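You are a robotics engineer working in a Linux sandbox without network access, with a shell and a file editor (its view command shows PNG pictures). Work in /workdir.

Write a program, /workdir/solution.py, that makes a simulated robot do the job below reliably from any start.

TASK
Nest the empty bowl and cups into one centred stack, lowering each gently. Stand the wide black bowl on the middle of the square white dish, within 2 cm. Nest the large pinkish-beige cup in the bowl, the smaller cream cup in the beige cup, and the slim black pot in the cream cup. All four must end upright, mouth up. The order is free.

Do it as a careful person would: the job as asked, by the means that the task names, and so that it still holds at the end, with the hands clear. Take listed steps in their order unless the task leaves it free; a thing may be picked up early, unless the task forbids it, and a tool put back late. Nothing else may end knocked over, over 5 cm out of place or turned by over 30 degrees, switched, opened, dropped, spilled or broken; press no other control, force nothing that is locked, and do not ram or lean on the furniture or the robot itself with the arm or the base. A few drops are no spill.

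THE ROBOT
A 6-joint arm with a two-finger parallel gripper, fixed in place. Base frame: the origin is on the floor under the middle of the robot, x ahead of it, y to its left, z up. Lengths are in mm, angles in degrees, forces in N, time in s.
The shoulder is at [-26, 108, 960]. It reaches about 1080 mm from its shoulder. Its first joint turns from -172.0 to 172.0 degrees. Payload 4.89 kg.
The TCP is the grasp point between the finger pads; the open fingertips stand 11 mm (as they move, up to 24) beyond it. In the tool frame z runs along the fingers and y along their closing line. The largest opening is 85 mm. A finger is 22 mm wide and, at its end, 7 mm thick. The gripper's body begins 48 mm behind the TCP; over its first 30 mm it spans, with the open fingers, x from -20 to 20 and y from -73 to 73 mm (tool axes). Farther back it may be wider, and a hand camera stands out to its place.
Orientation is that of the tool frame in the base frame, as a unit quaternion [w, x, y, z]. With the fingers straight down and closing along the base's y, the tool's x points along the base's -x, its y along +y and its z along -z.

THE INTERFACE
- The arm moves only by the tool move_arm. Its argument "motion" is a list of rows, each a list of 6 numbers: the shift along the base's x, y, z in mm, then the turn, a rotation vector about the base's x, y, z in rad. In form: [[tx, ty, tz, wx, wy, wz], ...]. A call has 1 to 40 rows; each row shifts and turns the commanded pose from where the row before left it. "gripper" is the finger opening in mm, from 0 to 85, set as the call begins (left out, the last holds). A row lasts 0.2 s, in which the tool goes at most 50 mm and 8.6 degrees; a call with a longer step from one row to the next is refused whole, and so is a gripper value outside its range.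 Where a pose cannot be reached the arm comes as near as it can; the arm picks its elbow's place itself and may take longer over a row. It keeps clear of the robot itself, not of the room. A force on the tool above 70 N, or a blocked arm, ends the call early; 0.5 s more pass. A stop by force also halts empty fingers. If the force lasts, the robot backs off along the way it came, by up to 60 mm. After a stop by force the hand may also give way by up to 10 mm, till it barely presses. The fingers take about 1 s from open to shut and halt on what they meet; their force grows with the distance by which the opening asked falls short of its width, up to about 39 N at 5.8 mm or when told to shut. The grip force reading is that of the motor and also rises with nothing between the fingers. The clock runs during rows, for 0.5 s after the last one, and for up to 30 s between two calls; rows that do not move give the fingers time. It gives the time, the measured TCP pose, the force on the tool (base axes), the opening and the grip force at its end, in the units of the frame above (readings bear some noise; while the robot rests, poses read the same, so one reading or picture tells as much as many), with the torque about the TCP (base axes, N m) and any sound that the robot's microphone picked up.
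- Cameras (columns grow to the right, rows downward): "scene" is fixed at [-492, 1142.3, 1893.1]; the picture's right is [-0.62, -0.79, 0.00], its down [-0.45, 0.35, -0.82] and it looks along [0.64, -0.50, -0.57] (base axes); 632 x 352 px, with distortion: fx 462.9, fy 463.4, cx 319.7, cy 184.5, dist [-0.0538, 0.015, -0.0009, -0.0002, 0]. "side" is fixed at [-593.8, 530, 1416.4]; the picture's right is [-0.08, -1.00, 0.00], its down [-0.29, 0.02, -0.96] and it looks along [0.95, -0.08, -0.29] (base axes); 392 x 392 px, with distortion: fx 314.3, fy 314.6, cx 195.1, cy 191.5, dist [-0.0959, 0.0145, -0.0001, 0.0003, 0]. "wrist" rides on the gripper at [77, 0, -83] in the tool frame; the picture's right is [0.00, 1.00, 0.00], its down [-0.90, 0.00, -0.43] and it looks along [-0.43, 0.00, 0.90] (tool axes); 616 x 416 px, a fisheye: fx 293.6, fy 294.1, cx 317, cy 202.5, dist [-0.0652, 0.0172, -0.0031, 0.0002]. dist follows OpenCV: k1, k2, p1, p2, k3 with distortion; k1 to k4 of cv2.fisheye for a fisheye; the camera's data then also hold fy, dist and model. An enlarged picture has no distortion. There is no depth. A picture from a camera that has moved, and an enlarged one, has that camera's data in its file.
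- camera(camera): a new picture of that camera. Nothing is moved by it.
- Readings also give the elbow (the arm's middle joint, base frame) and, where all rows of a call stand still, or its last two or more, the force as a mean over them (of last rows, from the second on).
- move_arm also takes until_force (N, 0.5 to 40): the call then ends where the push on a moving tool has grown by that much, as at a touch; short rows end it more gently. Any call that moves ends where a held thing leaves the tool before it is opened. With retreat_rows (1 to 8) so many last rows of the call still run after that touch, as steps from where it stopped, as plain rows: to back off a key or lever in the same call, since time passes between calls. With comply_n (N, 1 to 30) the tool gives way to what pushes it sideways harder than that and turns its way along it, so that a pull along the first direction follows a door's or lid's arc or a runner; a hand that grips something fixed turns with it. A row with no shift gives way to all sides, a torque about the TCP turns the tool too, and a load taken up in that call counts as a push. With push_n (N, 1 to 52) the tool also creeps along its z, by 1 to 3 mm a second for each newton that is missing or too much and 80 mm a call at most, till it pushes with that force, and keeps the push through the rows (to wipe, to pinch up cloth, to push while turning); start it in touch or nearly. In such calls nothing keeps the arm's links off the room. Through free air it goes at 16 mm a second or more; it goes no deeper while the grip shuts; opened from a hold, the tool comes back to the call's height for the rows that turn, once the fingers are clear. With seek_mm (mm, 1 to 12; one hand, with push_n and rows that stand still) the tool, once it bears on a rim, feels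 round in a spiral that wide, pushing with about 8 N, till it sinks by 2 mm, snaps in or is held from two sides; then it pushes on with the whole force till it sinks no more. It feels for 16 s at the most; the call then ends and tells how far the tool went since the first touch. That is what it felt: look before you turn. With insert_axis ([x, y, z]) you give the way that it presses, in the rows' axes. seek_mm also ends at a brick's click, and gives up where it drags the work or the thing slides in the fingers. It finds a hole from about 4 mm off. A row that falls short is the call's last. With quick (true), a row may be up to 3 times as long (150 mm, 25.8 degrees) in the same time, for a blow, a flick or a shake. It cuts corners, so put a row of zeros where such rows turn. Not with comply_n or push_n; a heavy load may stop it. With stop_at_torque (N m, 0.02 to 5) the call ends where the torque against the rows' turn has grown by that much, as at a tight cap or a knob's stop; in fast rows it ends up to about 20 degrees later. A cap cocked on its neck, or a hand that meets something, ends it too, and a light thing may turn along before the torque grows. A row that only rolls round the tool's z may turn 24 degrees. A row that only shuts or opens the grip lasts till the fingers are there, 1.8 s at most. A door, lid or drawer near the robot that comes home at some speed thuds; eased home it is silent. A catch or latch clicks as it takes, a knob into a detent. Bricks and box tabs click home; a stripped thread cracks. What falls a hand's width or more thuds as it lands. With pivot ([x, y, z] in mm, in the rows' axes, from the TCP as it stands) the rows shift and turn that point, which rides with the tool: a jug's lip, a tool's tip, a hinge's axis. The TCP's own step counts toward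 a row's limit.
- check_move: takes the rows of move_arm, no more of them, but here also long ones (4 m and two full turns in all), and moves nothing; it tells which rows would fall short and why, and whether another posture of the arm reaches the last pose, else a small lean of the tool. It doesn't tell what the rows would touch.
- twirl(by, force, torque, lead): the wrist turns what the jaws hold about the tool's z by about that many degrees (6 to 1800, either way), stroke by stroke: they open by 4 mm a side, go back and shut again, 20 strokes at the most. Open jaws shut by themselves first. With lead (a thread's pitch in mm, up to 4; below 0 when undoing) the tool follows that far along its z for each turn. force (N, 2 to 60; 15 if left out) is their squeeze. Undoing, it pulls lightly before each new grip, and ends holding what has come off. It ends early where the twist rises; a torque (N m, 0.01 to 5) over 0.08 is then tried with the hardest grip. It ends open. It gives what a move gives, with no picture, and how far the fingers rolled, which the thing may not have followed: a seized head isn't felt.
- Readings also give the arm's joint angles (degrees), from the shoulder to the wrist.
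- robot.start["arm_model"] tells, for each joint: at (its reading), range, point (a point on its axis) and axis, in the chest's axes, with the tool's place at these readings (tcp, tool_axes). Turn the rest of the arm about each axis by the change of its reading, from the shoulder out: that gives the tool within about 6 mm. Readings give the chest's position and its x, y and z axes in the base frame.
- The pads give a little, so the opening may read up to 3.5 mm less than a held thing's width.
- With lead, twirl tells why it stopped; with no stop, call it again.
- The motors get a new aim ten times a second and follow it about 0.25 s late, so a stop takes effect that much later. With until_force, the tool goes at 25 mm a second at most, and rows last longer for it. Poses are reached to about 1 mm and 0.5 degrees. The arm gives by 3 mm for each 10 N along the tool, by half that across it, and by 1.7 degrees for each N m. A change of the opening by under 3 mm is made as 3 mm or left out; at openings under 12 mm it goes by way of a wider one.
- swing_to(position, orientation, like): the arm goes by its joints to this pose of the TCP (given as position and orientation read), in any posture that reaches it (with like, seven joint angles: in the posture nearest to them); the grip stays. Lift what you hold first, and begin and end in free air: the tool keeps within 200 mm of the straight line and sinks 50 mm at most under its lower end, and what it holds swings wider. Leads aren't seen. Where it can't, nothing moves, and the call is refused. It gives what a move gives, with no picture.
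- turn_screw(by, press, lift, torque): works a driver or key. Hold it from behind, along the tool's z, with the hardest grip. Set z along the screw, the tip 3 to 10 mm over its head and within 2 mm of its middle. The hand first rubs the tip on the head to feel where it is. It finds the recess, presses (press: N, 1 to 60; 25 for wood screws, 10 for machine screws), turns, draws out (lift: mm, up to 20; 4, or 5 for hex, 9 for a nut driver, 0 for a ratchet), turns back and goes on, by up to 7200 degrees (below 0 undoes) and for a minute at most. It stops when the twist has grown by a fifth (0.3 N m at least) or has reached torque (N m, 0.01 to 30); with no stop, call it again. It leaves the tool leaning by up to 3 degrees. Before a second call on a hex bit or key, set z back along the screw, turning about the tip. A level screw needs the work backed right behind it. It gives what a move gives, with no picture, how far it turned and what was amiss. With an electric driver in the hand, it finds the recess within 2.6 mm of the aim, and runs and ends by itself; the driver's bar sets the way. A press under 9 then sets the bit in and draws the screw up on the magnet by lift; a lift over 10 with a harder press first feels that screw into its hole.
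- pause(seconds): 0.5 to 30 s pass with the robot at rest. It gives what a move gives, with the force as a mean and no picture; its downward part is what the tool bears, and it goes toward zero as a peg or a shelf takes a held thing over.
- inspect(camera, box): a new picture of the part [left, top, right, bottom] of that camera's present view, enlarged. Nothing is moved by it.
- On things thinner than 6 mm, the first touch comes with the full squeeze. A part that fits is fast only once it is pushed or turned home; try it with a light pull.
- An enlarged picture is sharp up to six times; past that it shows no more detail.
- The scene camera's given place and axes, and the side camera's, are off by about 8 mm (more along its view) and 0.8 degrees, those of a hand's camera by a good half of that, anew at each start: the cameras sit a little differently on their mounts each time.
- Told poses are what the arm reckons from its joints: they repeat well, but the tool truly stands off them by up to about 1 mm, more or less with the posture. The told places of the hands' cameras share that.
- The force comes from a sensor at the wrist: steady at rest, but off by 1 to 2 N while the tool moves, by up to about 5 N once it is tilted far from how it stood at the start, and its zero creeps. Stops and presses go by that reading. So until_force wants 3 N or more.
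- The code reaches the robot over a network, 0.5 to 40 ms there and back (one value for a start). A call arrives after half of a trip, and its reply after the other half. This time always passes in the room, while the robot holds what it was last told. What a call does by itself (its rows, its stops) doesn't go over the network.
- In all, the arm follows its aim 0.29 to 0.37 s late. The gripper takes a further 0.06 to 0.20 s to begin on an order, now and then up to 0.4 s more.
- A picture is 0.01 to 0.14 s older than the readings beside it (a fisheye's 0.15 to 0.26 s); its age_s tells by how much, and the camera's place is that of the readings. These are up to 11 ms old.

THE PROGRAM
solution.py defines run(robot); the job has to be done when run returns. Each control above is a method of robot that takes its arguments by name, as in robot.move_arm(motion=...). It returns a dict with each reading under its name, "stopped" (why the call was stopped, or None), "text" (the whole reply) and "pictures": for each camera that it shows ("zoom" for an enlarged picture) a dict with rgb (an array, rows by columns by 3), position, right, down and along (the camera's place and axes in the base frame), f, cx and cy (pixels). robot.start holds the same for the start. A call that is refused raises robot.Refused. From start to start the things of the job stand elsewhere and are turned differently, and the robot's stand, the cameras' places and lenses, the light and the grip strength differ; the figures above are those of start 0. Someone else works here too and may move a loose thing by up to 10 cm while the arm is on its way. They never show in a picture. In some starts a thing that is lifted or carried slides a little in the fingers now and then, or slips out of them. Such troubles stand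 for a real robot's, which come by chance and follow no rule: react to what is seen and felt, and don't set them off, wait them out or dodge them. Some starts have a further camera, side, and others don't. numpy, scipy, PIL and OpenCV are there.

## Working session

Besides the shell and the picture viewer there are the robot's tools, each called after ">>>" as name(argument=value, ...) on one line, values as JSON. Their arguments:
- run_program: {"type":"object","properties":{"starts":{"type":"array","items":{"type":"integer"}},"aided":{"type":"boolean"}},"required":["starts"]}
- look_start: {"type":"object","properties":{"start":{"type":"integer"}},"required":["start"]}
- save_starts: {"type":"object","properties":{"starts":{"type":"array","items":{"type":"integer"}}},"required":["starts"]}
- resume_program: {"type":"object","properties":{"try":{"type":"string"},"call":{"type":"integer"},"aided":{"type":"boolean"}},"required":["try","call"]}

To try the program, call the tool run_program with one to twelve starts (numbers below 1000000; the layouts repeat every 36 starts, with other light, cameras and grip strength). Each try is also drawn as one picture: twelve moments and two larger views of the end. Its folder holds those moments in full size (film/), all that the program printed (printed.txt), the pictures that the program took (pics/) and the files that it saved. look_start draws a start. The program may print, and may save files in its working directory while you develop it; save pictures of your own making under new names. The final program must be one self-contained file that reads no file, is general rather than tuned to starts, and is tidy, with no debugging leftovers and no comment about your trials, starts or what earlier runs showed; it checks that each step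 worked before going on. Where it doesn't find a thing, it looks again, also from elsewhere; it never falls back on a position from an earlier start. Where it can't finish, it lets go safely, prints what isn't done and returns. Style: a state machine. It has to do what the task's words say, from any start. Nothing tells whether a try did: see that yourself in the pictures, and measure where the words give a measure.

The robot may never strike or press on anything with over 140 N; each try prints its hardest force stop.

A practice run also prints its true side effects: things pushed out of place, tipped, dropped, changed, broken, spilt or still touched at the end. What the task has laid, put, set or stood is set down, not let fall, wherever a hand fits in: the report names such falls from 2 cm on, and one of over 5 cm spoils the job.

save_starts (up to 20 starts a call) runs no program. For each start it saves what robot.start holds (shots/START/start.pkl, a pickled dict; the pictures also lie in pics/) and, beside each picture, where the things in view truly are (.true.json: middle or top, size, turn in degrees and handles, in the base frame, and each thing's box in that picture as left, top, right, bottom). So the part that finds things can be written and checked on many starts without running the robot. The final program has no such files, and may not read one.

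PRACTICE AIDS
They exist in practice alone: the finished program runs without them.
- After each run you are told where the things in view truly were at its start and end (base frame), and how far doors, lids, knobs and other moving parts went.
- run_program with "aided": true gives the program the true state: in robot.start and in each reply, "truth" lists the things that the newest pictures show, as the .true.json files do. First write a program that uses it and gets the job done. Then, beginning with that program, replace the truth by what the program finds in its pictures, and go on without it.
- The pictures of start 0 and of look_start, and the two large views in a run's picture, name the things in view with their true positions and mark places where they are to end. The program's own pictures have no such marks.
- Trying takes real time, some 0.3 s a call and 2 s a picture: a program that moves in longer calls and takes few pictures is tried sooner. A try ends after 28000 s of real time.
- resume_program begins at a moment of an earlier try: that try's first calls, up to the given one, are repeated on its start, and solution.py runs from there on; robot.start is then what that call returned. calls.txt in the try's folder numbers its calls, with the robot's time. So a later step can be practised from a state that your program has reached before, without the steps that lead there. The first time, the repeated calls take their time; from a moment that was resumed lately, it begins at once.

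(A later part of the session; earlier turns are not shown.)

>>> run_program(starts=[180,194,192,198,188,189,190,200,183,181,207,230])

```text
start 180: the program ran to its end; ended at 254 s after 112 calls; force stops 0; side effects: p pot tipped; picture: runs/023_start180/film.png
truly, at the start (base frame, mm): tint bowl middle [549.0, 799.0, 910.0], turned 42.0 degrees; pill dish middle [522.0, 438.0, 887.0], turned 49.0 degrees; brush cup middle [497.0, 244.0, 928.0], turned 72.0 degrees; tint bowl top [549.0, 799.0, 885.0], turned 42.0 degrees; dosing cup middle [429.0, -43.0, 918.0], turned 147.0 degrees; brush cup top [497.0, 244.0, 885.0], turned 72.0 degrees; brush pot middle [494.0, 958.0, 930.0], turned -54.0 degrees; dosing cup top [429.0, -43.0, 885.0], turned 147.0 degrees
truly, at the end (base frame, mm): tint bowl middle [521.0, 437.0, 914.0], turned -30.0 degrees; pill dish middle [522.0, 438.0, 887.0], turned 49.0 degrees; brush cup middle [522.0, 436.0, 937.0], turned 70.0 degrees; tint bowl top [521.0, 437.0, 889.0], turned -30.0 degrees; dosing cup middle [523.0, 436.0, 932.0], turned 152.0 degrees; brush cup top [522.0, 436.0, 894.0], turned 70.0 degrees; brush pot middle [488.0, 321.0, 900.0], turned -166.0 degrees; dosing cup top [523.0, 436.0, 899.0], turned 152.0 degrees; nail buffer switch middle [698.0, 294.0, 911.0], slid to 0.0 (shut 0.0, open 13.0); nail buffer middle [698.0, 323.0, 893.0], turned -90.0 degrees; heated hair brush middle [698.0, 70.0, 901.0], turned -90.0 degrees; heat mat middle [698.0, 70.0, 881.0], turned -90.0 degrees; felt bit middle [698.0, 412.0, 893.0], turned to -0.0 degrees (shut 0.0, open 360.0); powder compact lid middle [803.0, 280.0, 895.0], turned to -0.0 degrees (shut 0.0, open 125.0); powder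 compact middle [803.0, 280.0, 885.0], turned -82.0 degrees
truly, parts that move: felt bit turns from 0 (shut) to 360 (open) degrees: -0 at the start, -0 to -0 on the way, -0 at the end; nail buffer switch slides from 0 (shut) to 13 (open) mm: 0 at the start, 0 to 0 on the way, 0 at the end; nail lamp start button slides from 0 (shut) to 3 (open) mm: -0 at the start, -0 to -0 on the way, -0 at the end; powder compact lid turns from 0 (shut) to 125 (open) degrees: -0 at the start, -0 to -0 on the way, -0 at the end; brush washer start button slides from 0 (shut) to 3 (open) mm: -0 at the start, -0 to -0 on the way, -0 at the end; heated hair brush switch slides from 0 (shut) to 13 (open) mm: -0 at the start, -0 to -0 on the way, -0 at the end; hair dryer switch slides from 0 (shut) to 13 (open) mm: 0 at the start, 0 to 0 on the way, 0 at the end; safety outlet test button slides from 0 (shut) to 3 (open) mm: -0 at the start, -0 to -0 on the way, -0 at the end
The black bowl stands 1.5 mm from the middle of the white dish
The beige cup stands 0.8 mm from the middle of the black bowl
The cream cup stands 1.0 mm from the middle of the beige cup
The black pot has slipped
Stopped, because the hand cannot get at the black pot. Not nested: black pot

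start 194: the program ran to its end; ended at 273 s after 122 calls; force stops 0; side effects: none; picture: runs/023_start194/film.png
truly, at the start (base frame, mm): tint bowl middle [483.0, 808.0, 910.0], turned 122.0 degrees; pill dish middle [488.0, 245.0, 887.0], turned -85.0 degrees; brush cup middle [372.0, 245.0, 928.0], turned -102.0 degrees; tint bowl top [483.0, 808.0, 885.0], turned 122.0 degrees; dosing cup middle [384.0, -28.0, 918.0], turned 32.0 degrees; brush cup top [372.0, 245.0, 885.0], turned -102.0 degrees; brush pot middle [361.0, 937.0, 930.0], turned 15.0 degrees; dosing cup top [384.0, -28.0, 885.0], turned 32.0 degrees
truly, at the end (base frame, mm): tint bowl middle [489.0, 245.0, 914.0], turned 78.0 degrees; pill dish middle [488.0, 245.0, 887.0], turned -85.0 degrees; brush cup middle [491.0, 244.0, 937.0], turned -110.0 degrees; tint bowl top [489.0, 245.0, 889.0], turned 78.0 degrees; dosing cup middle [491.0, 245.0, 932.0], turned 30.0 degrees; brush cup top [491.0, 244.0, 894.0], turned -110.0 degrees; brush pot middle [492.0, 244.0, 949.0], turned -58.0 degrees; dosing cup top [491.0, 245.0, 899.0], turned 30.0 degrees; nail buffer switch middle [648.0, 294.0, 911.0], slid to 0.0 (shut 0.0, open 13.0); nail buffer middle [648.0, 323.0, 893.0], turned -90.0 degrees; felt bit middle [648.0, 412.0, 893.0], turned to -0.0 degrees (shut 0.0, open 360.0); powder compact lid middle [753.0, 280.0, 895.0], turned to -0.0 degrees (shut 0.0, open 125.0); powder compact middle [753.0, 280.0, 885.0], turned -82.0 degrees; make-up mirror head middle [878.0, 430.0, 1090.0], turned to 0.0 degrees (shut 0.0, open 30.0); heated hair brush middle [648.0, 70.0, 901.0], turned -90.0 degrees; press-on nail holder middle [628.0, 530.0, 894.0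], turned -90.0 degrees
truly, parts that move: nail lamp start button slides from 0 (shut) to 3 (open) mm: -0 at the start, -0 to -0 on the way, -0 at the end; felt bit turns from 0 (shut) to 360 (open) degrees: -0 at the start, -0 to -0 on the way, -0 at the end; make-up mirror head turns from 0 (shut) to 30 (open) degrees: 0 at the start, 0 to 0 on the way, 0 at the end; nail buffer switch slides from 0 (shut) to 13 (open) mm: 0 at the start, 0 to 0 on the way, 0 at the end; powder compact lid turns from 0 (shut) to 125 (open) degrees: -0 at the start, -0 to -0 on the way, -0 at the end; brush washer start button slides from 0 (shut) to 3 (open) mm: -0 at the start, -0 to -0 on the way, -0 at the end; heated hair brush switch slides from 0 (shut) to 13 (open) mm: -0 at the start, -0 to -0 on the way, -0 at the end; scrub disc turns from 0 (shut) to 360 (open) degrees: -0 at the start, -0 to -0 on the way, -0 at the end
The black bowl stands 1.3 mm from the middle of the white dish
The beige cup stands 1.0 mm from the middle of the black bowl
The cream cup is not as it was last seen; coming in anew
The cream cup stands 0.0 mm from the middle of the beige cup
The black pot stands 0.8 mm from the middle of the cream cup
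Done: the bowl, both cups and the pot are nested on the dish

start 192: the program ran to its end; ended at 264 s after 121 calls; force stops 0; side effects: none; picture: runs/023_start192/film.png
truly, at the start (base frame, mm): tint bowl middle [506.0, 605.0, 910.0], turned 61.0 degrees; pill dish middle [413.0, 428.0, 887.0], turned 117.0 degrees; brush cup middle [502.0, 280.0, 928.0], turned 96.0 degrees; tint bowl top [506.0, 605.0, 885.0], turned 61.0 degrees; dosing cup middle [412.0, 247.0, 918.0], turned -81.0 degrees; brush cup top [502.0, 280.0, 885.0], turned 96.0 degrees; brush pot middle [449.0, 942.0, 930.0], turned -69.0 degrees; dosing cup top [412.0, 247.0, 885.0], turned -81.0 degrees; heated hair brush middle [648.0, 70.0, 901.0], turned -90.0 degrees; heated hair brush switch middle [648.0, -21.0, 916.0], slid to -0.0 (shut 0.0, open 13.0); heat mat middle [648.0, 70.0, 881.0], turned -90.0 degrees; nail buffer switch middle [648.0, 294.0, 911.0], slid to 0.0 (shut 0.0, open 13.0)
truly, at the end (base frame, mm): tint bowl middle [414.0, 429.0, 914.0], turned 66.0 degrees; pill dish middle [413.0, 428.0, 887.0], turned 117.0 degrees; brush cup middle [415.0, 429.0, 937.0], turned 101.0 degrees; tint bowl top [414.0, 429.0, 889.0], turned 66.0 degrees; dosing cup middle [415.0, 429.0, 932.0], turned -80.0 degrees; brush cup top [415.0, 429.0, 894.0], turned 101.0 degrees; brush pot middle [416.0, 428.0, 949.0], turned -131.0 degrees; dosing cup top [415.0, 429.0, 899.0], turned -80.0 degrees; nail lamp start button middle [643.0, 665.0, 968.0], slid to -0.0 (shut 0.0, open 3.0); press-on nail holder middle [628.0, 530.0, 894.0], turned -90.0 degrees; felt bit middle [648.0, 412.0, 893.0], turned to -0.0 degrees (shut 0.0, open 360.0);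 press-on nail holder middle [683.0, 530.0, 894.0], turned -90.0 degrees; nail buffer middle [648.0, 323.0, 893.0], turned -90.0 degrees; nail buffer switch middle [648.0, 294.0, 911.0], slid to 0.0 (shut 0.0, open 13.0); nail lamp middle [673.0, 710.0, 922.0], turned -90.0 degrees
truly, parts that move: heated hair brush switch slides from 0 (shut) to 13 (open) mm: -0 at the start, -0 to -0 on the way, -0 at the end; nail buffer switch slides from 0 (shut) to 13 (open) mm: 0 at the start, 0 to 0 on the way, 0 at the end; nail lamp start button slides from 0 (shut) to 3 (open) mm: -0 at the start, -0 to -0 on the way, -0 at the end; felt bit turns from 0 (shut) to 360 (open) degrees: -0 at the start, -0 to -0 on the way, -0 at the end; make-up mirror head turns from 0 (shut) to 30 (open) degrees: 0 at the start, 0 to 0 on the way, 0 at the end; powder compact lid turns from 0 (shut) to 125 (open) degrees: -0 at the start, -0 to -0 on the way, -0 at the end; brush washer start button slides from 0 (shut) to 3 (open) mm: -0 at the start, -0 to -0 on the way, -0 at the end; scrub disc turns from 0 (shut) to 360 (open) degrees: -0 at the start, -0 to -0 on the way, -0 at the end
The black bowl is not as it was last seen; coming in anew
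The black bowl stands 1.6 mm from the middle of the white dish
The beige cup stands 0.4 mm from the middle of the black bowl
The cream cup stands 0.6 mm from the middle of the beige cup
The black pot stands 0.2 mm from the middle of the cream cup
Done: the bowl, both cups and the pot are nested on the dish

start 198: the program ran to its end; ended at 302 s after 152 calls; force stops 0; side effects: none; picture: runs/023_start198/film.png
truly, at the start (base frame, mm): tint bowl middle [943.0, 46.0, 910.0], turned -116.0 degrees; pill dish middle [703.0, 29.0, 887.0], turned 44.0 degrees; brush cup middle [528.0, -212.0, 928.0], turned 51.0 degrees; tint bowl top [943.0, 46.0, 885.0], turned -116.0 degrees; dosing cup middle [314.0, -492.0, 918.0], turned -49.0 degrees; brush cup top [528.0, -212.0, 885.0], turned 51.0 degrees; brush pot middle [1085.0, 155.0, 930.0], turned -71.0 degrees; dosing cup top [314.0, -492.0, 885.0], turned -49.0 degrees
truly, at the end (base frame, mm): tint bowl middle [703.0, 29.0, 914.0], turned -124.0 degrees; pill dish middle [703.0, 28.0, 887.0], turned 44.0 degrees; brush cup middle [704.0, 28.0, 937.0], turned 65.0 degrees; tint bowl top [703.0, 29.0, 889.0], turned -124.0 degrees; dosing cup middle [705.0, 29.0, 932.0], turned 9.0 degrees; brush cup top [704.0, 28.0, 894.0], turned 65.0 degrees; brush pot middle [707.0, 29.0, 949.0], turned -112.0 degrees; dosing cup top [705.0, 29.0, 899.0], turned 9.0 degrees; nail lamp start button middle [960.0, -90.0, 968.0], slid to -0.0 (shut 0.0, open 3.0); nail lamp middle [1013.0, -79.0, 922.0], turned -135.0 degrees; press-on nail holder middle [854.0, -175.0, 894.0], turned -135.0 degrees; nail polish cap middle [1104.0, 49.0, 936.0], turned -108.0 degrees; press-on nail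 holder middle [893.0, -214.0, 894.0], turned -135.0 degrees; nail polish bottle middle [1104.0, 49.0, 905.0], turned -108.0 degrees; nail polish cap middle [1144.0, 73.0, 936.0], turned -117.0 degrees; felt bit middle [785.0, -272.0, 893.0], turned to -0.0 degrees (shut 0.0, open 360.0)
truly, parts that move: nail lamp start button slides from 0 (shut) to 3 (open) mm: -0 at the start, -0 to -0 on the way, -0 at the end; felt bit turns from 0 (shut) to 360 (open) degrees: -0 at the start, -0 to -0 on the way, -0 at the end; powder compact lid turns from 0 (shut) to 125 (open) degrees: -0 at the start, -0 to -0 on the way, -0 at the end; nail buffer switch slides from 0 (shut) to 13 (open) mm: 0 at the start, 0 to 0 on the way, 0 at the end; heated hair brush switch slides from 0 (shut) to 13 (open) mm: -0 at the start, -0 to -0 on the way, -0 at the end; brush washer start button slides from 0 (shut) to 3 (open) mm: -0 at the start, -0 to -0 on the way, -0 at the end; scrub disc turns from 0 (shut) to 360 (open) degrees: -0 at the start, -0 to -0 on the way, -0 at the end
The black bowl stands 1.2 mm from the middle of the white dish
The beige cup stands 0.9 mm from the middle of the black bowl
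The cream cup is not as it was last seen; coming in anew
The cream cup stands 0.9 mm from the middle of the beige cup
The black pot stands 2.0 mm from the middle of the cream cup
Done: the bowl, both cups and the pot are nested on the dish

start 188: the program ran to its end; ended at 260 s after 115 calls; force stops 0; side effects: none; picture: runs/023_start188/film.png
truly, at the start (base frame, mm): tint bowl middle [541.0, 527.0, 910.0], turned 92.0 degrees; pill dish middle [491.0, 327.0, 887.0], turned -43.0 degrees; brush cup middle [372.0, 187.0, 928.0], turned 166.0 degrees; tint bowl top [541.0, 527.0, 885.0], turned 92.0 degrees; dosing cup middle [431.0, 42.0, 918.0], turned -153.0 degrees; brush cup top [372.0, 187.0, 885.0], turned 166.0 degrees; brush pot middle [429.0, 847.0, 930.0], turned 152.0 degrees; dosing cup top [431.0, 42.0, 885.0], turned -153.0 degrees
truly, at the end (base frame, mm): tint bowl middle [492.0, 327.0, 914.0], turned 69.0 degrees; pill dish middle [491.0, 327.0, 887.0], turned -43.0 degrees; brush cup middle [492.0, 327.0, 937.0], turned 159.0 degrees; tint bowl top [492.0, 327.0, 889.0], turned 69.0 degrees; dosing cup middle [491.0, 327.0, 932.0], turned -152.0 degrees; brush cup top [492.0, 327.0, 894.0], turned 159.0 degrees; brush pot middle [492.0, 326.0, 949.0], turned 108.0 degrees; dosing cup top [491.0, 327.0, 899.0], turned -152.0 degrees; felt bit middle [648.0, 362.0, 893.0], turned to -0.0 degrees (shut 0.0, open 360.0); press-on nail holder middle [628.0, 480.0, 894.0], turned -90.0 degrees; nail lamp start button middle [643.0, 615.0, 968.0], slid to -0.0 (shut 0.0, open 3.0); nail buffer switch middle [648.0, 244.0, 911.0], slid to 0.0 (shut 0.0, open 13.0); press-on nail holder middle [683.0, 480.0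, 894.0], turned -90.0 degrees; nail buffer middle [648.0, 273.0, 893.0], turned -90.0 degrees; make-up mirror head middle [878.0, 380.0, 1090.0], turned to 0.0 degrees (shut 0.0, open 30.0); nail lamp middle [673.0, 660.0, 922.0], turned -90.0 degrees
truly, parts that move: nail lamp start button slides from 0 (shut) to 3 (open) mm: -0 at the start, -0 to -0 on the way, -0 at the end; felt bit turns from 0 (shut) to 360 (open) degrees: -0 at the start, -0 to -0 on the way, -0 at the end; nail buffer switch slides from 0 (shut) to 13 (open) mm: 0 at the start, 0 to 0 on the way, 0 at the end; make-up mirror head turns from 0 (shut) to 30 (open) degrees: 0 at the start, 0 to 0 on the way, 0 at the end; powder compact lid turns from 0 (shut) to 125 (open) degrees: -0 at the start, -0 to -0 on the way, -0 at the end; brush washer start button slides from 0 (shut) to 3 (open) mm: -0 at the start, -0 to -0 on the way, -0 at the end; heated hair brush switch slides from 0 (shut) to 13 (open) mm: -0 at the start, -0 to -0 on the way, -0 at the end; hair dryer switch slides from 0 (shut) to 13 (open) mm: 0 at the start, 0 to 0 on the way, 0 at the end
The black bowl stands 0.5 mm from the middle of the white dish
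The beige cup stands 0.6 mm from the middle of the black bowl
The cream cup stands 1.6 mm from the middle of the beige cup
The black pot stands 1.5 mm from the middle of the cream cup
Done: the bowl, both cups and the pot are nested on the dish

start 189: the program ran to its end; ended at 324 s after 146 calls; force stops 0; side effects: none; picture: runs/023_start189/film.png
truly, at the start (base frame, mm): tint bowl middle [528.0, 515.0, 910.0], turned -159.0 degrees; pill dish middle [538.0, 267.0, 887.0], turned -139.0 degrees; brush cup middle [374.0, 243.0, 928.0], turned 20.0 degrees; tint bowl top [528.0, 515.0, 885.0], turned -159.0 degrees; dosing cup middle [399.0, 65.0, 918.0], turned 15.0 degrees; brush cup top [374.0, 243.0, 885.0], turned 20.0 degrees; brush pot middle [425.0, 817.0, 930.0], turned -46.0 degrees; dosing cup top [399.0, 65.0, 885.0], turned 15.0 degrees
truly, at the end (base frame, mm): tint bowl middle [537.0, 267.0, 914.0], turned -172.0 degrees; pill dish middle [538.0, 267.0, 887.0], turned -139.0 degrees; brush cup middle [538.0, 266.0, 937.0], turned 37.0 degrees; tint bowl top [537.0, 267.0, 889.0], turned -172.0 degrees; dosing cup middle [539.0, 266.0, 932.0], turned 19.0 degrees; brush cup top [538.0, 266.0, 894.0], turned 37.0 degrees; brush pot middle [540.0, 266.0, 949.0], turned -75.0 degrees; dosing cup top [539.0, 266.0, 899.0], turned 19.0 degrees; felt bit middle [648.0, 312.0, 893.0], turned to -0.0 degrees (shut 0.0, open 360.0); make-up mirror head middle [878.0, 330.0, 1090.0], turned to 0.0 degrees (shut 0.0, open 30.0); press-on nail holder middle [628.0, 430.0, 894.0], turned -90.0 degrees; nail buffer switch middle [648.0, 194.0, 911.0], slid to 0.0 (shut 0.0, open 13.0); nail buffer middle [648.0,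 223.0, 893.0], turned -90.0 degrees; press-on nail holder middle [683.0, 430.0, 894.0], turned -90.0 degrees; nail lamp start button middle [643.0, 565.0, 968.0], slid to -0.0 (shut 0.0, open 3.0); powder compact lid middle [753.0, 180.0, 895.0], turned to -0.0 degrees (shut 0.0, open 125.0)
truly, parts that move: nail lamp start button slides from 0 (shut) to 3 (open) mm: -0 at the start, -0 to -0 on the way, -0 at the end; felt bit turns from 0 (shut) to 360 (open) degrees: -0 at the start, -0 to -0 on the way, -0 at the end; nail buffer switch slides from 0 (shut) to 13 (open) mm: 0 at the start, 0 to 0 on the way, 0 at the end; powder compact lid turns from 0 (shut) to 125 (open) degrees: -0 at the start, -0 to -0 on the way, -0 at the end; make-up mirror head turns from 0 (shut) to 30 (open) degrees: 0 at the start, 0 to 0 on the way, 0 at the end; brush washer start button slides from 0 (shut) to 3 (open) mm: -0 at the start, -0 to -0 on the way, -0 at the end; heated hair brush switch slides from 0 (shut) to 13 (open) mm: -0 at the start, -0 to -0 on the way, -0 at the end; scrub disc turns from 0 (shut) to 360 (open) degrees: -0 at the start, -0 to -0 on the way, -0 at the end
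The black bowl stands 1.2 mm from the middle of the white dish
The beige cup has slipped
The beige cup has slipped
The beige cup stands 1.0 mm from the middle of the black bowl
The cream cup stands 0.4 mm from the middle of the beige cup
The black pot stands 1.6 mm from the middle of the cream cup
Done: the bowl, both cups and the pot are nested on the dish

start 190: the program ran to its end; ended at 258 s after 114 calls; force stops 0; side effects: none; picture: runs/023_start190/film.png
truly, at the start (base frame, mm): tint bowl middle [496.0, 512.0, 910.0], turned 72.0 degrees; pill dish middle [409.0, 270.0, 887.0], turned -64.0 degrees; brush cup middle [428.0, 94.0, 928.0], turned 162.0 degrees; tint bowl top [496.0, 512.0, 885.0], turned 72.0 degrees; dosing cup middle [390.0, -216.0, 918.0], turned -72.0 degrees; brush cup top [428.0, 94.0, 885.0], turned 162.0 degrees; brush pot middle [466.0, 799.0, 930.0], turned 20.0 degrees; dosing cup top [390.0, -216.0, 885.0], turned -72.0 degrees
truly, at the end (base frame, mm): tint bowl middle [410.0, 271.0, 914.0], turned 55.0 degrees; pill dish middle [409.0, 270.0, 887.0], turned -64.0 degrees; brush cup middle [411.0, 270.0, 937.0], turned 156.0 degrees; tint bowl top [410.0, 271.0, 889.0], turned 55.0 degrees; dosing cup middle [411.0, 270.0, 932.0], turned -47.0 degrees; brush cup top [411.0, 270.0, 894.0], turned 156.0 degrees; brush pot middle [411.0, 270.0, 949.0], turned -20.0 degrees; dosing cup top [411.0, 270.0, 899.0], turned -47.0 degrees; press-on nail holder middle [628.0, 430.0, 894.0], turned -90.0 degrees; felt bit middle [648.0, 312.0, 893.0], turned to -0.0 degrees (shut 0.0, open 360.0); nail lamp start button middle [643.0, 565.0, 968.0], slid to -0.0 (shut 0.0, open 3.0); nail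 buffer switch middle [648.0, 194.0, 911.0], slid to 0.0 (shut 0.0, open 13.0); nail buffer middle [648.0, 223.0, 893.0], turned -90.0 degrees; press-on nail holder middle [683.0, 430.0, 894.0], turned -90.0 degrees; nail lamp middle [673.0, 610.0, 922.0], turned -90.0 degrees; make-up mirror head middle [878.0, 330.0, 1090.0], turned to 0.0 degrees (shut 0.0, open 30.0)
truly, parts that move: nail lamp start button slides from 0 (shut) to 3 (open) mm: -0 at the start, -0 to -0 on the way, -0 at the end; felt bit turns from 0 (shut) to 360 (open) degrees: -0 at the start, -0 to -0 on the way, -0 at the end; nail buffer switch slides from 0 (shut) to 13 (open) mm: 0 at the start, 0 to 0 on the way, 0 at the end; powder compact lid turns from 0 (shut) to 125 (open) degrees: -0 at the start, -0 to -0 on the way, -0 at the end; make-up mirror head turns from 0 (shut) to 30 (open) degrees: 0 at the start, 0 to 0 on the way, 0 at the end; brush washer start button slides from 0 (shut) to 3 (open) mm: -0 at the start, -0 to -0 on the way, -0 at the end; heated hair brush switch slides from 0 (shut) to 13 (open) mm: -0 at the start, -0 to -0 on the way, -0 at the end; scrub disc turns from 0 (shut) to 360 (open) degrees: -0 at the start, -0 to -0 on the way, -0 at the end
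The black bowl stands 1.3 mm from the middle of the white dish
The beige cup stands 0.2 mm from the middle of the black bowl
The cream cup stands 0.4 mm from the middle of the beige cup
The black pot stands 0.4 mm from the middle of the cream cup
Done: the bowl, both cups and the pot are nested on the dish

start 200: the program ran to its end; ended at 264 s after 115 calls; force stops 0; side effects: none; picture: runs/023_start200/film.png
truly, at the start (base frame, mm): tint bowl middle [380.0, 470.0, 910.0], turned -79.0 degrees; pill dish middle [460.0, 312.0, 887.0], turned -82.0 degrees; brush cup middle [531.0, 163.0, 928.0], turned -179.0 degrees; tint bowl top [380.0, 470.0, 885.0], turned -79.0 degrees; dosing cup middle [406.0, -212.0, 918.0], turned 12.0 degrees; brush cup top [531.0, 163.0, 885.0], turned -179.0 degrees; brush pot middle [518.0, 757.0, 930.0], turned 6.0 degrees; dosing cup top [406.0, -212.0, 885.0], turned 12.0 degrees; heated hair brush middle [648.0, -30.0, 901.0], turned -90.0 degrees; heated hair brush switch middle [648.0, -121.0, 916.0], slid to -0.0 (shut 0.0, open 13.0); heat mat middle [648.0, -30.0, 881.0], turned -90.0 degrees; nail buffer switch middle [648.0, 194.0, 911.0], slid to 0.0 (shut 0.0, open 13.0); wig stand middle [828.0, -200.0, 1048.0], turned -90.0 degrees; wig middle [836.0, -200.0, 1121.0], turned -90.0 degrees; nail buffer middle [648.0, 223.0, 893.0], turned -90.0 degrees; brush washer start button middle [813.0, 75.0, 903.0], slid to -0.0 (shut 0.0, open 3.0)
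truly, at the end (base frame, mm): tint bowl middle [460.0, 312.0, 914.0], turned -92.0 degrees; pill dish middle [460.0, 312.0, 887.0], turned -82.0 degrees; brush cup middle [462.0, 312.0, 937.0], turned 171.0 degrees; tint bowl top [460.0, 312.0, 889.0], turned -92.0 degrees; dosing cup middle [463.0, 311.0, 932.0], turned 36.0 degrees; brush cup top [462.0, 312.0, 894.0], turned 171.0 degrees; brush pot middle [463.0, 310.0, 949.0], turned -30.0 degrees; dosing cup top [463.0, 311.0, 899.0], turned 36.0 degrees; nail lamp start button middle [643.0, 565.0, 968.0], slid to -0.0 (shut 0.0, open 3.0); press-on nail holder middle [628.0, 430.0, 894.0], turned -90.0 degrees; felt bit middle [648.0, 312.0, 893.0], turned to -0.0 degrees (shut 0.0, open 360.0); press-on nail holder middle [683.0, 430.0, 894.0], turned -90.0 degrees; nail buffer switch middle [648.0, 194.0, 911.0], slid to 0.0 (shut 0.0, open 13.0); nail buffer middle [648.0, 223.0, 893.0], turned -90.0 degrees; nail lamp middle [673.0, 610.0, 922.0], turned -90.0 degrees; make-up mirror head middle [878.0, 330.0, 1090.0], turned to 0.0 degrees (shut 0.0, open 30.0)
truly, parts that move: heated hair brush switch slides from 0 (shut) to 13 (open) mm: -0 at the start, -0 to -0 on the way, -0 at the end; nail buffer switch slides from 0 (shut) to 13 (open) mm: 0 at the start, 0 to 0 on the way, 0 at the end; brush washer start button slides from 0 (shut) to 3 (open) mm: -0 at the start, -0 to -0 on the way, -0 at the end; hair dryer switch slides from 0 (shut) to 13 (open) mm: 0 at the start, 0 to 0 on the way, 0 at the end; safety outlet test button slides from 0 (shut) to 3 (open) mm: -0 at the start, -0 to -0 on the way, -0 at the end; safety outlet reset button slides from 0 (shut) to 3 (open) mm: -0 at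 the start, -0 to -0 on the way, -0 at the end; scrub disc turns from 0 (shut) to 360 (open) degrees: -0 at the start, -0 to -0 on the way, -0 at the end; powder compact lid turns from 0 (shut) to 125 (open) degrees: -0 at the start, -0 to -0 on the way, -0 at the end
The black bowl stands 1.3 mm from the middle of the white dish
The beige cup stands 0.2 mm from the middle of the black bowl
The cream cup stands 0.7 mm from the middle of the beige cup
The black pot stands 1.8 mm from the middle of the cream cup
Done: the bowl, both cups and the pot are nested on the dish

start 183: the program ran to its end; ended at 341 s after 148 calls; force stops 0; side effects: none; picture: runs/023_start183/film.png
truly, at the start (base frame, mm): tint bowl middle [531.0, 600.0, 910.0], turned 80.0 degrees; pill dish middle [571.0, 280.0, 887.0], turned 36.0 degrees; brush cup middle [518.0, -38.0, 928.0], turned -91.0 degrees; dosing cup middle [457.0, 144.0, 918.0], turned 1.0 degrees; brush cup top [518.0, -38.0, 885.0], turned -91.0 degrees; brush pot middle [621.0, 876.0, 930.0], turned -118.0 degrees; dosing cup top [457.0, 144.0, 885.0], turned 1.0 degrees
truly, at the end (base frame, mm): tint bowl middle [570.0, 282.0, 914.0], turned 75.0 degrees; pill dish middle [571.0, 283.0, 887.0], turned 36.0 degrees; brush cup middle [573.0, 280.0, 937.0], turned -23.0 degrees; tint bowl top [570.0, 282.0, 889.0], turned 75.0 degrees; dosing cup middle [574.0, 279.0, 932.0], turned -4.0 degrees; brush cup top [573.0, 280.0, 894.0], turned -23.0 degrees; brush pot middle [575.0, 278.0, 949.0], turned 179.0 degrees; dosing cup top [574.0, 279.0, 899.0], turned -4.0 degrees; nail buffer switch middle [698.0, 244.0, 911.0], slid to 0.0 (shut 0.0, open 13.0); felt bit middle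 [698.0, 362.0, 893.0], turned to -0.0 degrees (shut 0.0, open 360.0); nail buffer middle [698.0, 273.0, 893.0], turned -90.0 degrees; make-up mirror head middle [928.0, 380.0, 1090.0], turned to 0.0 degrees (shut 0.0, open 30.0); press-on nail holder middle [678.0, 480.0, 894.0], turned -90.0 degrees; press-on nail holder middle [733.0, 480.0, 894.0], turned -90.0 degrees; nail lamp start button middle [693.0, 615.0, 968.0], slid to -0.0 (shut 0.0, open 3.0); powder compact lid middle [803.0, 230.0, 895.0], turned to -0.0 degrees (shut 0.0, open 125.0)
truly, parts that move: nail lamp start button slides from 0 (shut) to 3 (open) mm: -0 at the start, -0 to -0 on the way, -0 at the end; felt bit turns from 0 (shut) to 360 (open) degrees: -0 at the start, -0 to -0 on the way, -0 at the end; nail buffer switch slides from 0 (shut) to 13 (open) mm: 0 at the start, 0 to 0 on the way, 0 at the end; powder compact lid turns from 0 (shut) to 125 (open) degrees: -0 at the start, -0 to -0 on the way, -0 at the end; brush washer start button slides from 0 (shut) to 3 (open) mm: -0 at the start, -0 to -0 on the way, -0 at the end; heated hair brush switch slides from 0 (shut) to 13 (open) mm: -0 at the start, -0 to -0 on the way, 0 at the end; hair dryer switch slides from 0 (shut) to 13 (open) mm: 0 at the start, 0 to 0 on the way, 0 at the end; safety outlet reset button slides from 0 (shut) to 3 (open) mm: -0 at the start, -0 to -0 on the way, -0 at the end
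The black bowl stands 0.8 mm from the middle of the white dish
The beige cup has slipped
The beige cup lay on its side; turning it up
The beige cup stands 1.5 mm from the middle of the black bowl
The cream cup stands 0.2 mm from the middle of the beige cup
The black pot stands 1.6 mm from the middle of the cream cup
Done: the bowl, both cups and the pot are nested on the dish

start 181: the program ran to its end; ended at 257 s after 114 calls; force stops 0; side effects: none; picture: runs/023_start181/film.png
truly, at the start (base frame, mm): tint bowl middle [427.0, 646.0, 910.0], turned -93.0 degrees; pill dish middle [581.0, 425.0, 887.0], turned 93.0 degrees; brush cup middle [433.0, 163.0, 928.0], turned -126.0 degrees; tint bowl top [427.0, 646.0, 885.0], turned -93.0 degrees; dosing cup middle [413.0, 258.0, 918.0], turned 81.0 degrees; brush cup top [433.0, 163.0, 885.0], turned -126.0 degrees; brush pot middle [619.0, 750.0, 930.0], turned 2.0 degrees; dosing cup top [413.0, 258.0, 885.0], turned 81.0 degrees
truly, at the end (base frame, mm): tint bowl middle [581.0, 425.0, 914.0], turned -113.0 degrees; pill dish middle [581.0, 425.0, 887.0], turned 93.0 degrees; brush cup middle [582.0, 424.0, 937.0], turned -111.0 degrees; tint bowl top [581.0, 425.0, 889.0], turned -113.0 degrees; dosing cup middle [582.0, 424.0, 932.0], turned 129.0 degrees; brush cup top [582.0, 424.0, 894.0], turned -111.0 degrees; brush pot middle [583.0, 425.0, 949.0], turned -42.0 degrees; dosing cup top [582.0, 424.0, 899.0], turned 129.0 degrees; nail lamp start button middle [693.0, 615.0, 968.0], slid to -0.0 (shut 0.0, open 3.0); press-on nail holder middle [678.0, 480.0, 894.0], turned -90.0 degrees; press-on nail holder middle [733.0, 480.0, 894.0], turned -90.0 degrees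; nail lamp middle [723.0, 660.0, 922.0], turned -90.0 degrees; felt bit middle [698.0, 362.0, 893.0], turned to -0.0 degrees (shut 0.0, open 360.0); make-up mirror head middle [928.0, 380.0, 1090.0], turned to 0.0 degrees (shut 0.0, open 30.0); nail buffer middle [698.0, 273.0, 893.0], turned -90.0 degrees; nail buffer switch middle [698.0, 244.0, 911.0], slid to 0.0 (shut 0.0, open 13.0)
truly, parts that move: nail lamp start button slides from 0 (shut) to 3 (open) mm: -0 at the start, -0 to -0 on the way, -0 at the end; felt bit turns from 0 (shut) to 360 (open) degrees: -0 at the start, -0 to -0 on the way, -0 at the end; nail buffer switch slides from 0 (shut) to 13 (open) mm: 0 at the start, 0 to 0 on the way, 0 at the end; powder compact lid turns from 0 (shut) to 125 (open) degrees: -0 at the start, -0 to -0 on the way, -0 at the end; brush washer start button slides from 0 (shut) to 3 (open) mm: -0 at the start, -0 to -0 on the way, -0 at the end; heated hair brush switch slides from 0 (shut) to 13 (open) mm: -0 at the start, -0 to -0 on the way, -0 at the end; hair dryer switch slides from 0 (shut) to 13 (open) mm: 0 at the start, 0 to 0 on the way, 0 at the end; safety outlet test button slides from 0 (shut) to 3 (open) mm: -0 at the start, -0 to -0 on the way, -0 at the end
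The black bowl stands 0.6 mm from the middle of the white dish
The beige cup stands 0.8 mm from the middle of the black bowl
The cream cup stands 0.5 mm from the middle of the beige cup
The black pot stands 1.8 mm from the middle of the cream cup
Done: the bowl, both cups and the pot are nested on the dish

start 207: the program ran to its end; ended at 224 s after 105 calls; force stops 0; side effects: none; picture: runs/023_start207/film.png
truly, at the start (base frame, mm): tint bowl middle [647.0, 594.0, 910.0], turned -91.0 degrees; pill dish middle [583.0, 380.0, 887.0], turned 2.0 degrees; brush cup middle [500.0, 125.0, 928.0], turned -77.0 degrees; tint bowl top [647.0, 594.0, 885.0], turned -91.0 degrees; dosing cup middle [553.0, 17.0, 918.0], turned 43.0 degrees; brush cup top [500.0, 125.0, 885.0], turned -77.0 degrees; brush pot middle [561.0, 487.0, 930.0], turned -151.0 degrees; dosing cup top [553.0, 17.0, 885.0], turned 43.0 degrees
truly, at the end (base frame, mm): tint bowl middle [583.0, 380.0, 914.0], turned -92.0 degrees; pill dish middle [583.0, 380.0, 887.0], turned 2.0 degrees; brush cup middle [584.0, 379.0, 937.0], turned -84.0 degrees; tint bowl top [583.0, 380.0, 889.0], turned -92.0 degrees; dosing cup middle [584.0, 378.0, 932.0], turned 31.0 degrees; brush cup top [584.0, 379.0, 894.0], turned -84.0 degrees; brush pot middle [585.0, 378.0, 949.0], turned -157.0 degrees; dosing cup top [584.0, 378.0, 899.0], turned 31.0 degrees; nail lamp start button middle [743.0, 615.0, 968.0], slid to -0.0 (shut 0.0, open 3.0); press-on nail holder middle [728.0, 480.0, 894.0], turned -90.0 degrees; felt bit middle [748.0, 362.0, 893.0], turned to -0.0 degrees (shut 0.0, open 360.0); press-on nail holder middle [783.0, 480.0, 894.0], turned -90.0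 degrees; nail buffer middle [748.0, 273.0, 893.0], turned -90.0 degrees; nail buffer switch middle [748.0, 244.0, 911.0], slid to 0.0 (shut 0.0, open 13.0); nail lamp middle [773.0, 660.0, 922.0], turned -90.0 degrees; make-up mirror head middle [978.0, 380.0, 1090.0], turned to 0.0 degrees (shut 0.0, open 30.0)
truly, parts that move: nail lamp start button slides from 0 (shut) to 3 (open) mm: -0 at the start, -0 to -0 on the way, -0 at the end; felt bit turns from 0 (shut) to 360 (open) degrees: -0 at the start, -0 to -0 on the way, -0 at the end; nail buffer switch slides from 0 (shut) to 13 (open) mm: 0 at the start, 0 to 0 on the way, 0 at the end; powder compact lid turns from 0 (shut) to 125 (open) degrees: -0 at the start, -0 to -0 on the way, -0 at the end; brush washer start button slides from 0 (shut) to 3 (open) mm: -0 at the start, -0 to -0 on the way, -0 at the end; heated hair brush switch slides from 0 (shut) to 13 (open) mm: -0 at the start, -0 to -0 on the way, -0 at the end; safety outlet test button slides from 0 (shut) to 3 (open) mm: -0 at the start, -0 to -0 on the way, -0 at the end; safety outlet reset button slides from 0 (shut) to 3 (open) mm: -0 at the start, -0 to -0 on the way, -0 at the end
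The black bowl stands 0.8 mm from the middle of the white dish
The beige cup is not as it was last seen; coming in anew
The beige cup stands 0.8 mm from the middle of the black bowl
The cream cup stands 1.1 mm from the middle of the beige cup
The black pot stands 1.3 mm from the middle of the cream cup
Done: the bowl, both cups and the pot are nested on the dish

start 230: the program ran to its end; ended at 276 s after 121 calls; force stops 0; side effects: none; picture: runs/023_start230/film.png
truly, at the start (base frame, mm): tint bowl middle [483.0, 808.0, 910.0], turned 122.0 degrees; pill dish middle [488.0, 245.0, 887.0], turned -85.0 degrees; brush cup middle [372.0, 245.0, 928.0], turned -102.0 degrees; tint bowl top [483.0, 808.0, 885.0], turned 122.0 degrees; dosing cup middle [384.0, -28.0, 918.0], turned 32.0 degrees; brush cup top [372.0, 245.0, 885.0], turned -102.0 degrees; brush pot middle [361.0, 937.0, 930.0], turned 15.0 degrees; dosing cup top [384.0, -28.0, 885.0], turned 32.0 degrees
truly, at the end (base frame, mm): tint bowl middle [489.0, 245.0, 914.0], turned 45.0 degrees; pill dish middle [488.0, 245.0, 887.0], turned -84.0 degrees; brush cup middle [490.0, 245.0, 937.0], turned -110.0 degrees; tint bowl top [489.0, 245.0, 889.0], turned 45.0 degrees; dosing cup middle [491.0, 244.0, 932.0], turned 37.0 degrees; brush cup top [490.0, 245.0, 894.0], turned -110.0 degrees; brush pot middle [492.0, 243.0, 949.0], turned -42.0 degrees; dosing cup top [491.0, 244.0, 899.0], turned 37.0 degrees; nail buffer switch middle [648.0, 294.0, 911.0], slid to 0.0 (shut 0.0, open 13.0); nail buffer middle [648.0, 323.0, 893.0], turned -90.0 degrees; felt bit middle [648.0, 412.0, 893.0], turned to -0.0 degrees (shut 0.0, open 360.0); powder compact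 lid middle [753.0, 280.0, 895.0], turned to -0.0 degrees (shut 0.0, open 125.0); powder compact middle [753.0, 280.0, 885.0], turned -82.0 degrees; make-up mirror head middle [878.0, 430.0, 1090.0], turned to 0.0 degrees (shut 0.0, open 30.0); heated hair brush middle [648.0, 70.0, 901.0], turned -90.0 degrees; press-on nail holder middle [628.0, 530.0, 894.0], turned -90.0 degrees
truly, parts that move: nail lamp start button slides from 0 (shut) to 3 (open) mm: -0 at the start, -0 to -0 on the way, -0 at the end; make-up mirror head turns from 0 (shut) to 30 (open) degrees: 0 at the start, 0 to 0 on the way, 0 at the end; felt bit turns from 0 (shut) to 360 (open) degrees: -0 at the start, -0 to -0 on the way, -0 at the end; nail buffer switch slides from 0 (shut) to 13 (open) mm: 0 at the start, 0 to 0 on the way, 0 at the end; powder compact lid turns from 0 (shut) to 125 (open) degrees: -0 at the start, -0 to -0 on the way, -0 at the end; brush washer start button slides from 0 (shut) to 3 (open) mm: -0 at the start, -0 to -0 on the way, -0 at the end; heated hair brush switch slides from 0 (shut) to 13 (open) mm: -0 at the start, -0 to -0 on the way, -0 at the end; scrub disc turns from 0 (shut) to 360 (open) degrees: -0 at the start, -0 to -0 on the way, -0 at the end
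The black bowl is not as it was last seen; coming in anew
The black bowl stands 1.7 mm from the middle of the white dish
The beige cup stands 0.8 mm from the middle of the black bowl
The cream cup stands 0.9 mm from the middle of the beige cup
The black pot stands 1.6 mm from the middle of the cream cup
Done: the bowl, both cups and the pot are nested on the dish
```

View /workdir/runs/023_start180/film.png

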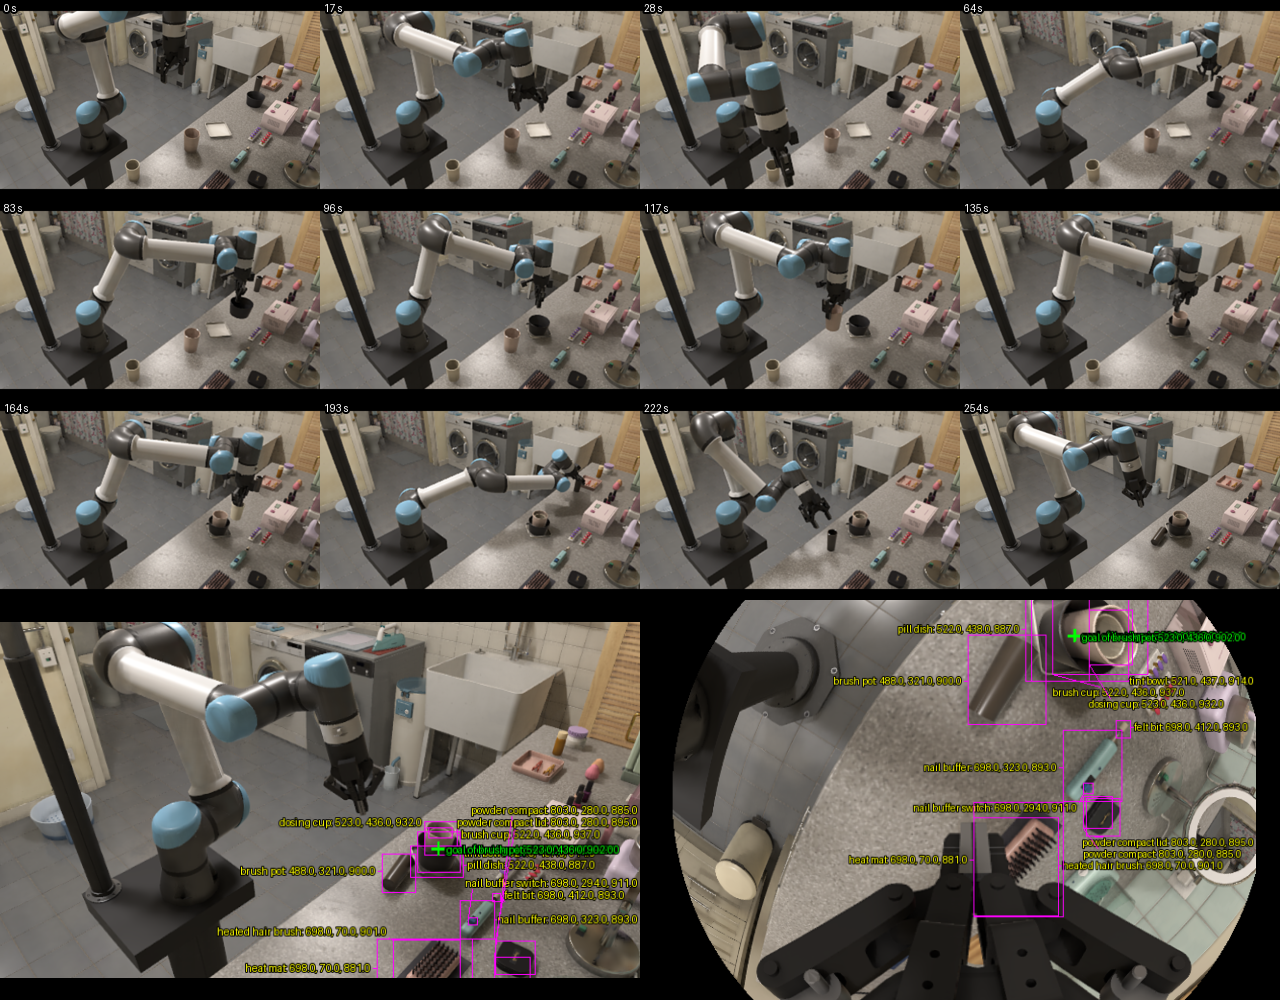

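```bash
cd /workdir && diff solution.py dev/main.py && echo same; tail -32 runs/023_start180/calls.txt | cut -c1-260; ls runs/023_start180/pics | tail -12
```

```text
same
81 188.3 s move_arm
82 188.3 s camera
83 192.6 s move_arm
84 194.7 s move_arm
85 196.9 s move_arm
86 196.9 s camera
87 200.8 s move_arm
88 208.9 s move_arm
89 208.9 s camera
90 215.0 s move_arm
91 217.4 s move_arm
92 219.2 s move_arm
93 221.8 s move_arm
94 223.5 s move_arm
95 225.9 s move_arm
96 225.9 s camera
97 227.9 s move_arm
98 227.9 s camera
99 230.4 s move_arm
100 232.2 s move_arm
101 234.4 s move_arm
102 234.4 s camera
103 236.0 s move_arm
104 238.0 s pause
105 239.2 s move_arm
106 243.4 s move_arm
107 243.5 s camera
108 246.9 s move_arm
109 246.9 s camera
110 250.4 s move_arm
111 250.4 s camera
112 253.6 s move_arm
122_wrist.json
122_wrist.png
124_wrist.json
124_wrist.png
129_wrist.json
129_wrist.png
134_wrist.json
134_wrist.png
137_wrist.json
137_wrist.png
139_wrist.json
139_wrist.png
```

```bash
cd /workdir && cp dev/main.py dev/main_v5.py && cat dev/topple.py; echo ------; cat dev/tail.py
```

```text
_done=set()
def SCENARIO(job,rb,name,th):
    """lay each thing on its side just before it is first approached"""
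    if name!='approach' or th in _done: return
    arm=job.arm; f=job.places[th]
    if apart(f,arm.shoulder)>790: return
    _done.add(th)
    rng=np.random.default_rng(int(abs(f[0]*7+f[1]*13)))
    arm.rise(COUNTER+FREE_HEIGHT)
    arm.travel(Pose(f+190*UP,tool_axes(arm.azimuth(f))),gripper=85.0)
    job.locate([job.look()],th,f,130); f=job.places[th]
    for k in range(100):
        yaw=rng.uniform(0,360); job.toppled[th]=yaw
        if job.room(np.r_[f+20*UP,th.height/2+5][None],[th])<0: break
        try:
            job.grip,job.hold=job.plan_grasp(); lie=job.grasp_pose(job.hold); job.toppled.clear()
            job.held=-job.hold.position@job.hold.tool
            _,tool=job.plan_placing([f])
        except Stuck: continue
        p=f-tool@job.held; s=p-80*tool[:,2]
        arm.travel(Pose(np.r_[s[:2],COUNTER+190],tool),gripper=float(job.grip.enter)); arm.straight(s); arm.straight(p,step=8); arm.fingers(0)
        arm.rise(COUNTER+190); arm.travel(Pose(np.r_[lie.position[:2],COUNTER+190],lie.tool),step=20); arm.straight(lie.position+3*UP,step=8)
        job.let_go(); arm.rise(COUNTER+190); job.vacated.append(f)
        print('   (laid',th.name,'towards',round(yaw),'rel',round(wrapped(yaw-arm.azimuth(f))),')'); return
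    job.toppled.clear(); job.held=None; print('   (could not lay',th.name,')')
------


# ======== development harness (never in the final file)
import pickle as _pk, sys as _sys, time as _time, traceback as _tb
np.set_printoptions(precision=1, suppress=True, linewidth=200)
_TN={DISH:'pill dish',BOWL:'tint bowl',BEIGE:'brush cup',CREAM:'dosing cup',POT:'brush pot'}
class _Proxy:
    def __init__(s,r): s._r=r; s.start=r.start; s.Refused=r.Refused; s.truth={}; s.note(r.start)
    def note(s,x):
        if 'heard' in x.get('text','') or 'left the tool' in (x.get('stopped') or ''): print('   !!',x.get('time'),x.get('position'),x.get('heard'),[k for k in x if k not in s.start],x.get('stopped'))
        tr=x.get('truth')
        if tr:
            if isinstance(tr,dict): tr=tr.get('things',tr)
            for t in tr:
                if 'centre' in t and 'size' in t: s.truth[t['name']]=t
        return x
    def __getattr__(s,n):
        f=getattr(s._r,n); return lambda **k: s.note(f(**k))
def run(robot):
    out=_sys.stdout; _sys.stdout=open('log.txt','w',buffering=1)
    rb=_Proxy(robot); job=Job(rb); n=[0]; cur=['']; seen=[]
    def tfoot(th):
        t=rb.truth.get(_TN[th]); return None if t is None else np.array([*t['centre'][:2],t['foot_top_z'][0] if t['tilt']<45 else COUNTER])
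    look=job.look
    def lk():
        v=look(); seen.append(v); del seen[:-3]; name=f'{n[0]:02d}_{cur[0]}'; n[0]+=1
        _pk.dump(dict(pic=v.picture,p=v.hand.position,R=v.hand.tool,opening=v.opening,truth=dict(rb.truth),cal=tuple(job.calibration)),open(name+'.pkl','wb')); cv2.imwrite(name+'.png',v.picture['rgb'][...,::-1]); return v
    job.look=lk
    def wrap(name):
        f=getattr(job,name)
        def g():
            th=STACK[min(job.nested,4)]; SCENARIO(job,rb,name,th); cur[0]=name+'_'+th.name.split()[0][:2]+th.name.split()[1]; t0=_time.process_time(); nx=f(); r=job.arm.reading; s=''
            if name=='survey':
                s=f'cal {job.calibration.mount} '+' '.join(f'{t.name[6:]}{(job.places[t]-tfoot(t))[:2]}' for t in job.places if tfoot(t) is not None)
                _pk.dump(tuple(job.calibration),open('cal.pk','wb'))
            elif tfoot(th) is not None:
                p,R=job.arm.pose
                if job.held is not None and name in('lift','carry'): s=f'held err {p+R@job.held-tfoot(th)} depth {job.hold_depth():.0f} tilt {rb.truth[_TN[th]]["tilt"]}'
                elif name in('approach','check','search'): s=f'place err {job.places[th]-tfoot(th)} true {tfoot(th)} tilt {rb.truth[_TN[th]]["tilt"]} {job.toppled.get(th,"")}'
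                if name=='check' and th is CREAM and nx.__name__=='approach':
                    p=tfoot(th)+5*UP; F=plan_grid(p-25,p+25,4.,p[2]).reshape(-1,3); b=[s_.score for _,s_ in sightings(seen[-2:],POT,F,False)]; s+=f' FALSEPOT {b}'
                if name=='check': s+=f' score {refine(seen[-2:],th,tfoot(th)).score:.2f}'
                if name=='carry' and tfoot(job.support) is not None: s+=f' support err {job.places[job.support]-tfoot(job.support)}'
            print(f'[{r["time"]:5.1f}] {cur[0]:18s}-> {getattr(nx,"__name__",None)!s:9s} p {job.arm.pose.position} op {r["opening"]} {s} cpu {_time.process_time()-t0:.1f} {(r.get("stopped") or "")[:70]}')
            return nx
        g.__name__=name; setattr(job,name,g)
    for name in STATES: wrap(name)
    try: job.run()
    except Exception: _tb.print_exc(file=_sys.stdout); _tb.print_exc(file=out)
STATES='survey approach grasp lift stage carry lower check recover search finish'.split()

def SCENARIO(job,rb,name,th): pass
```

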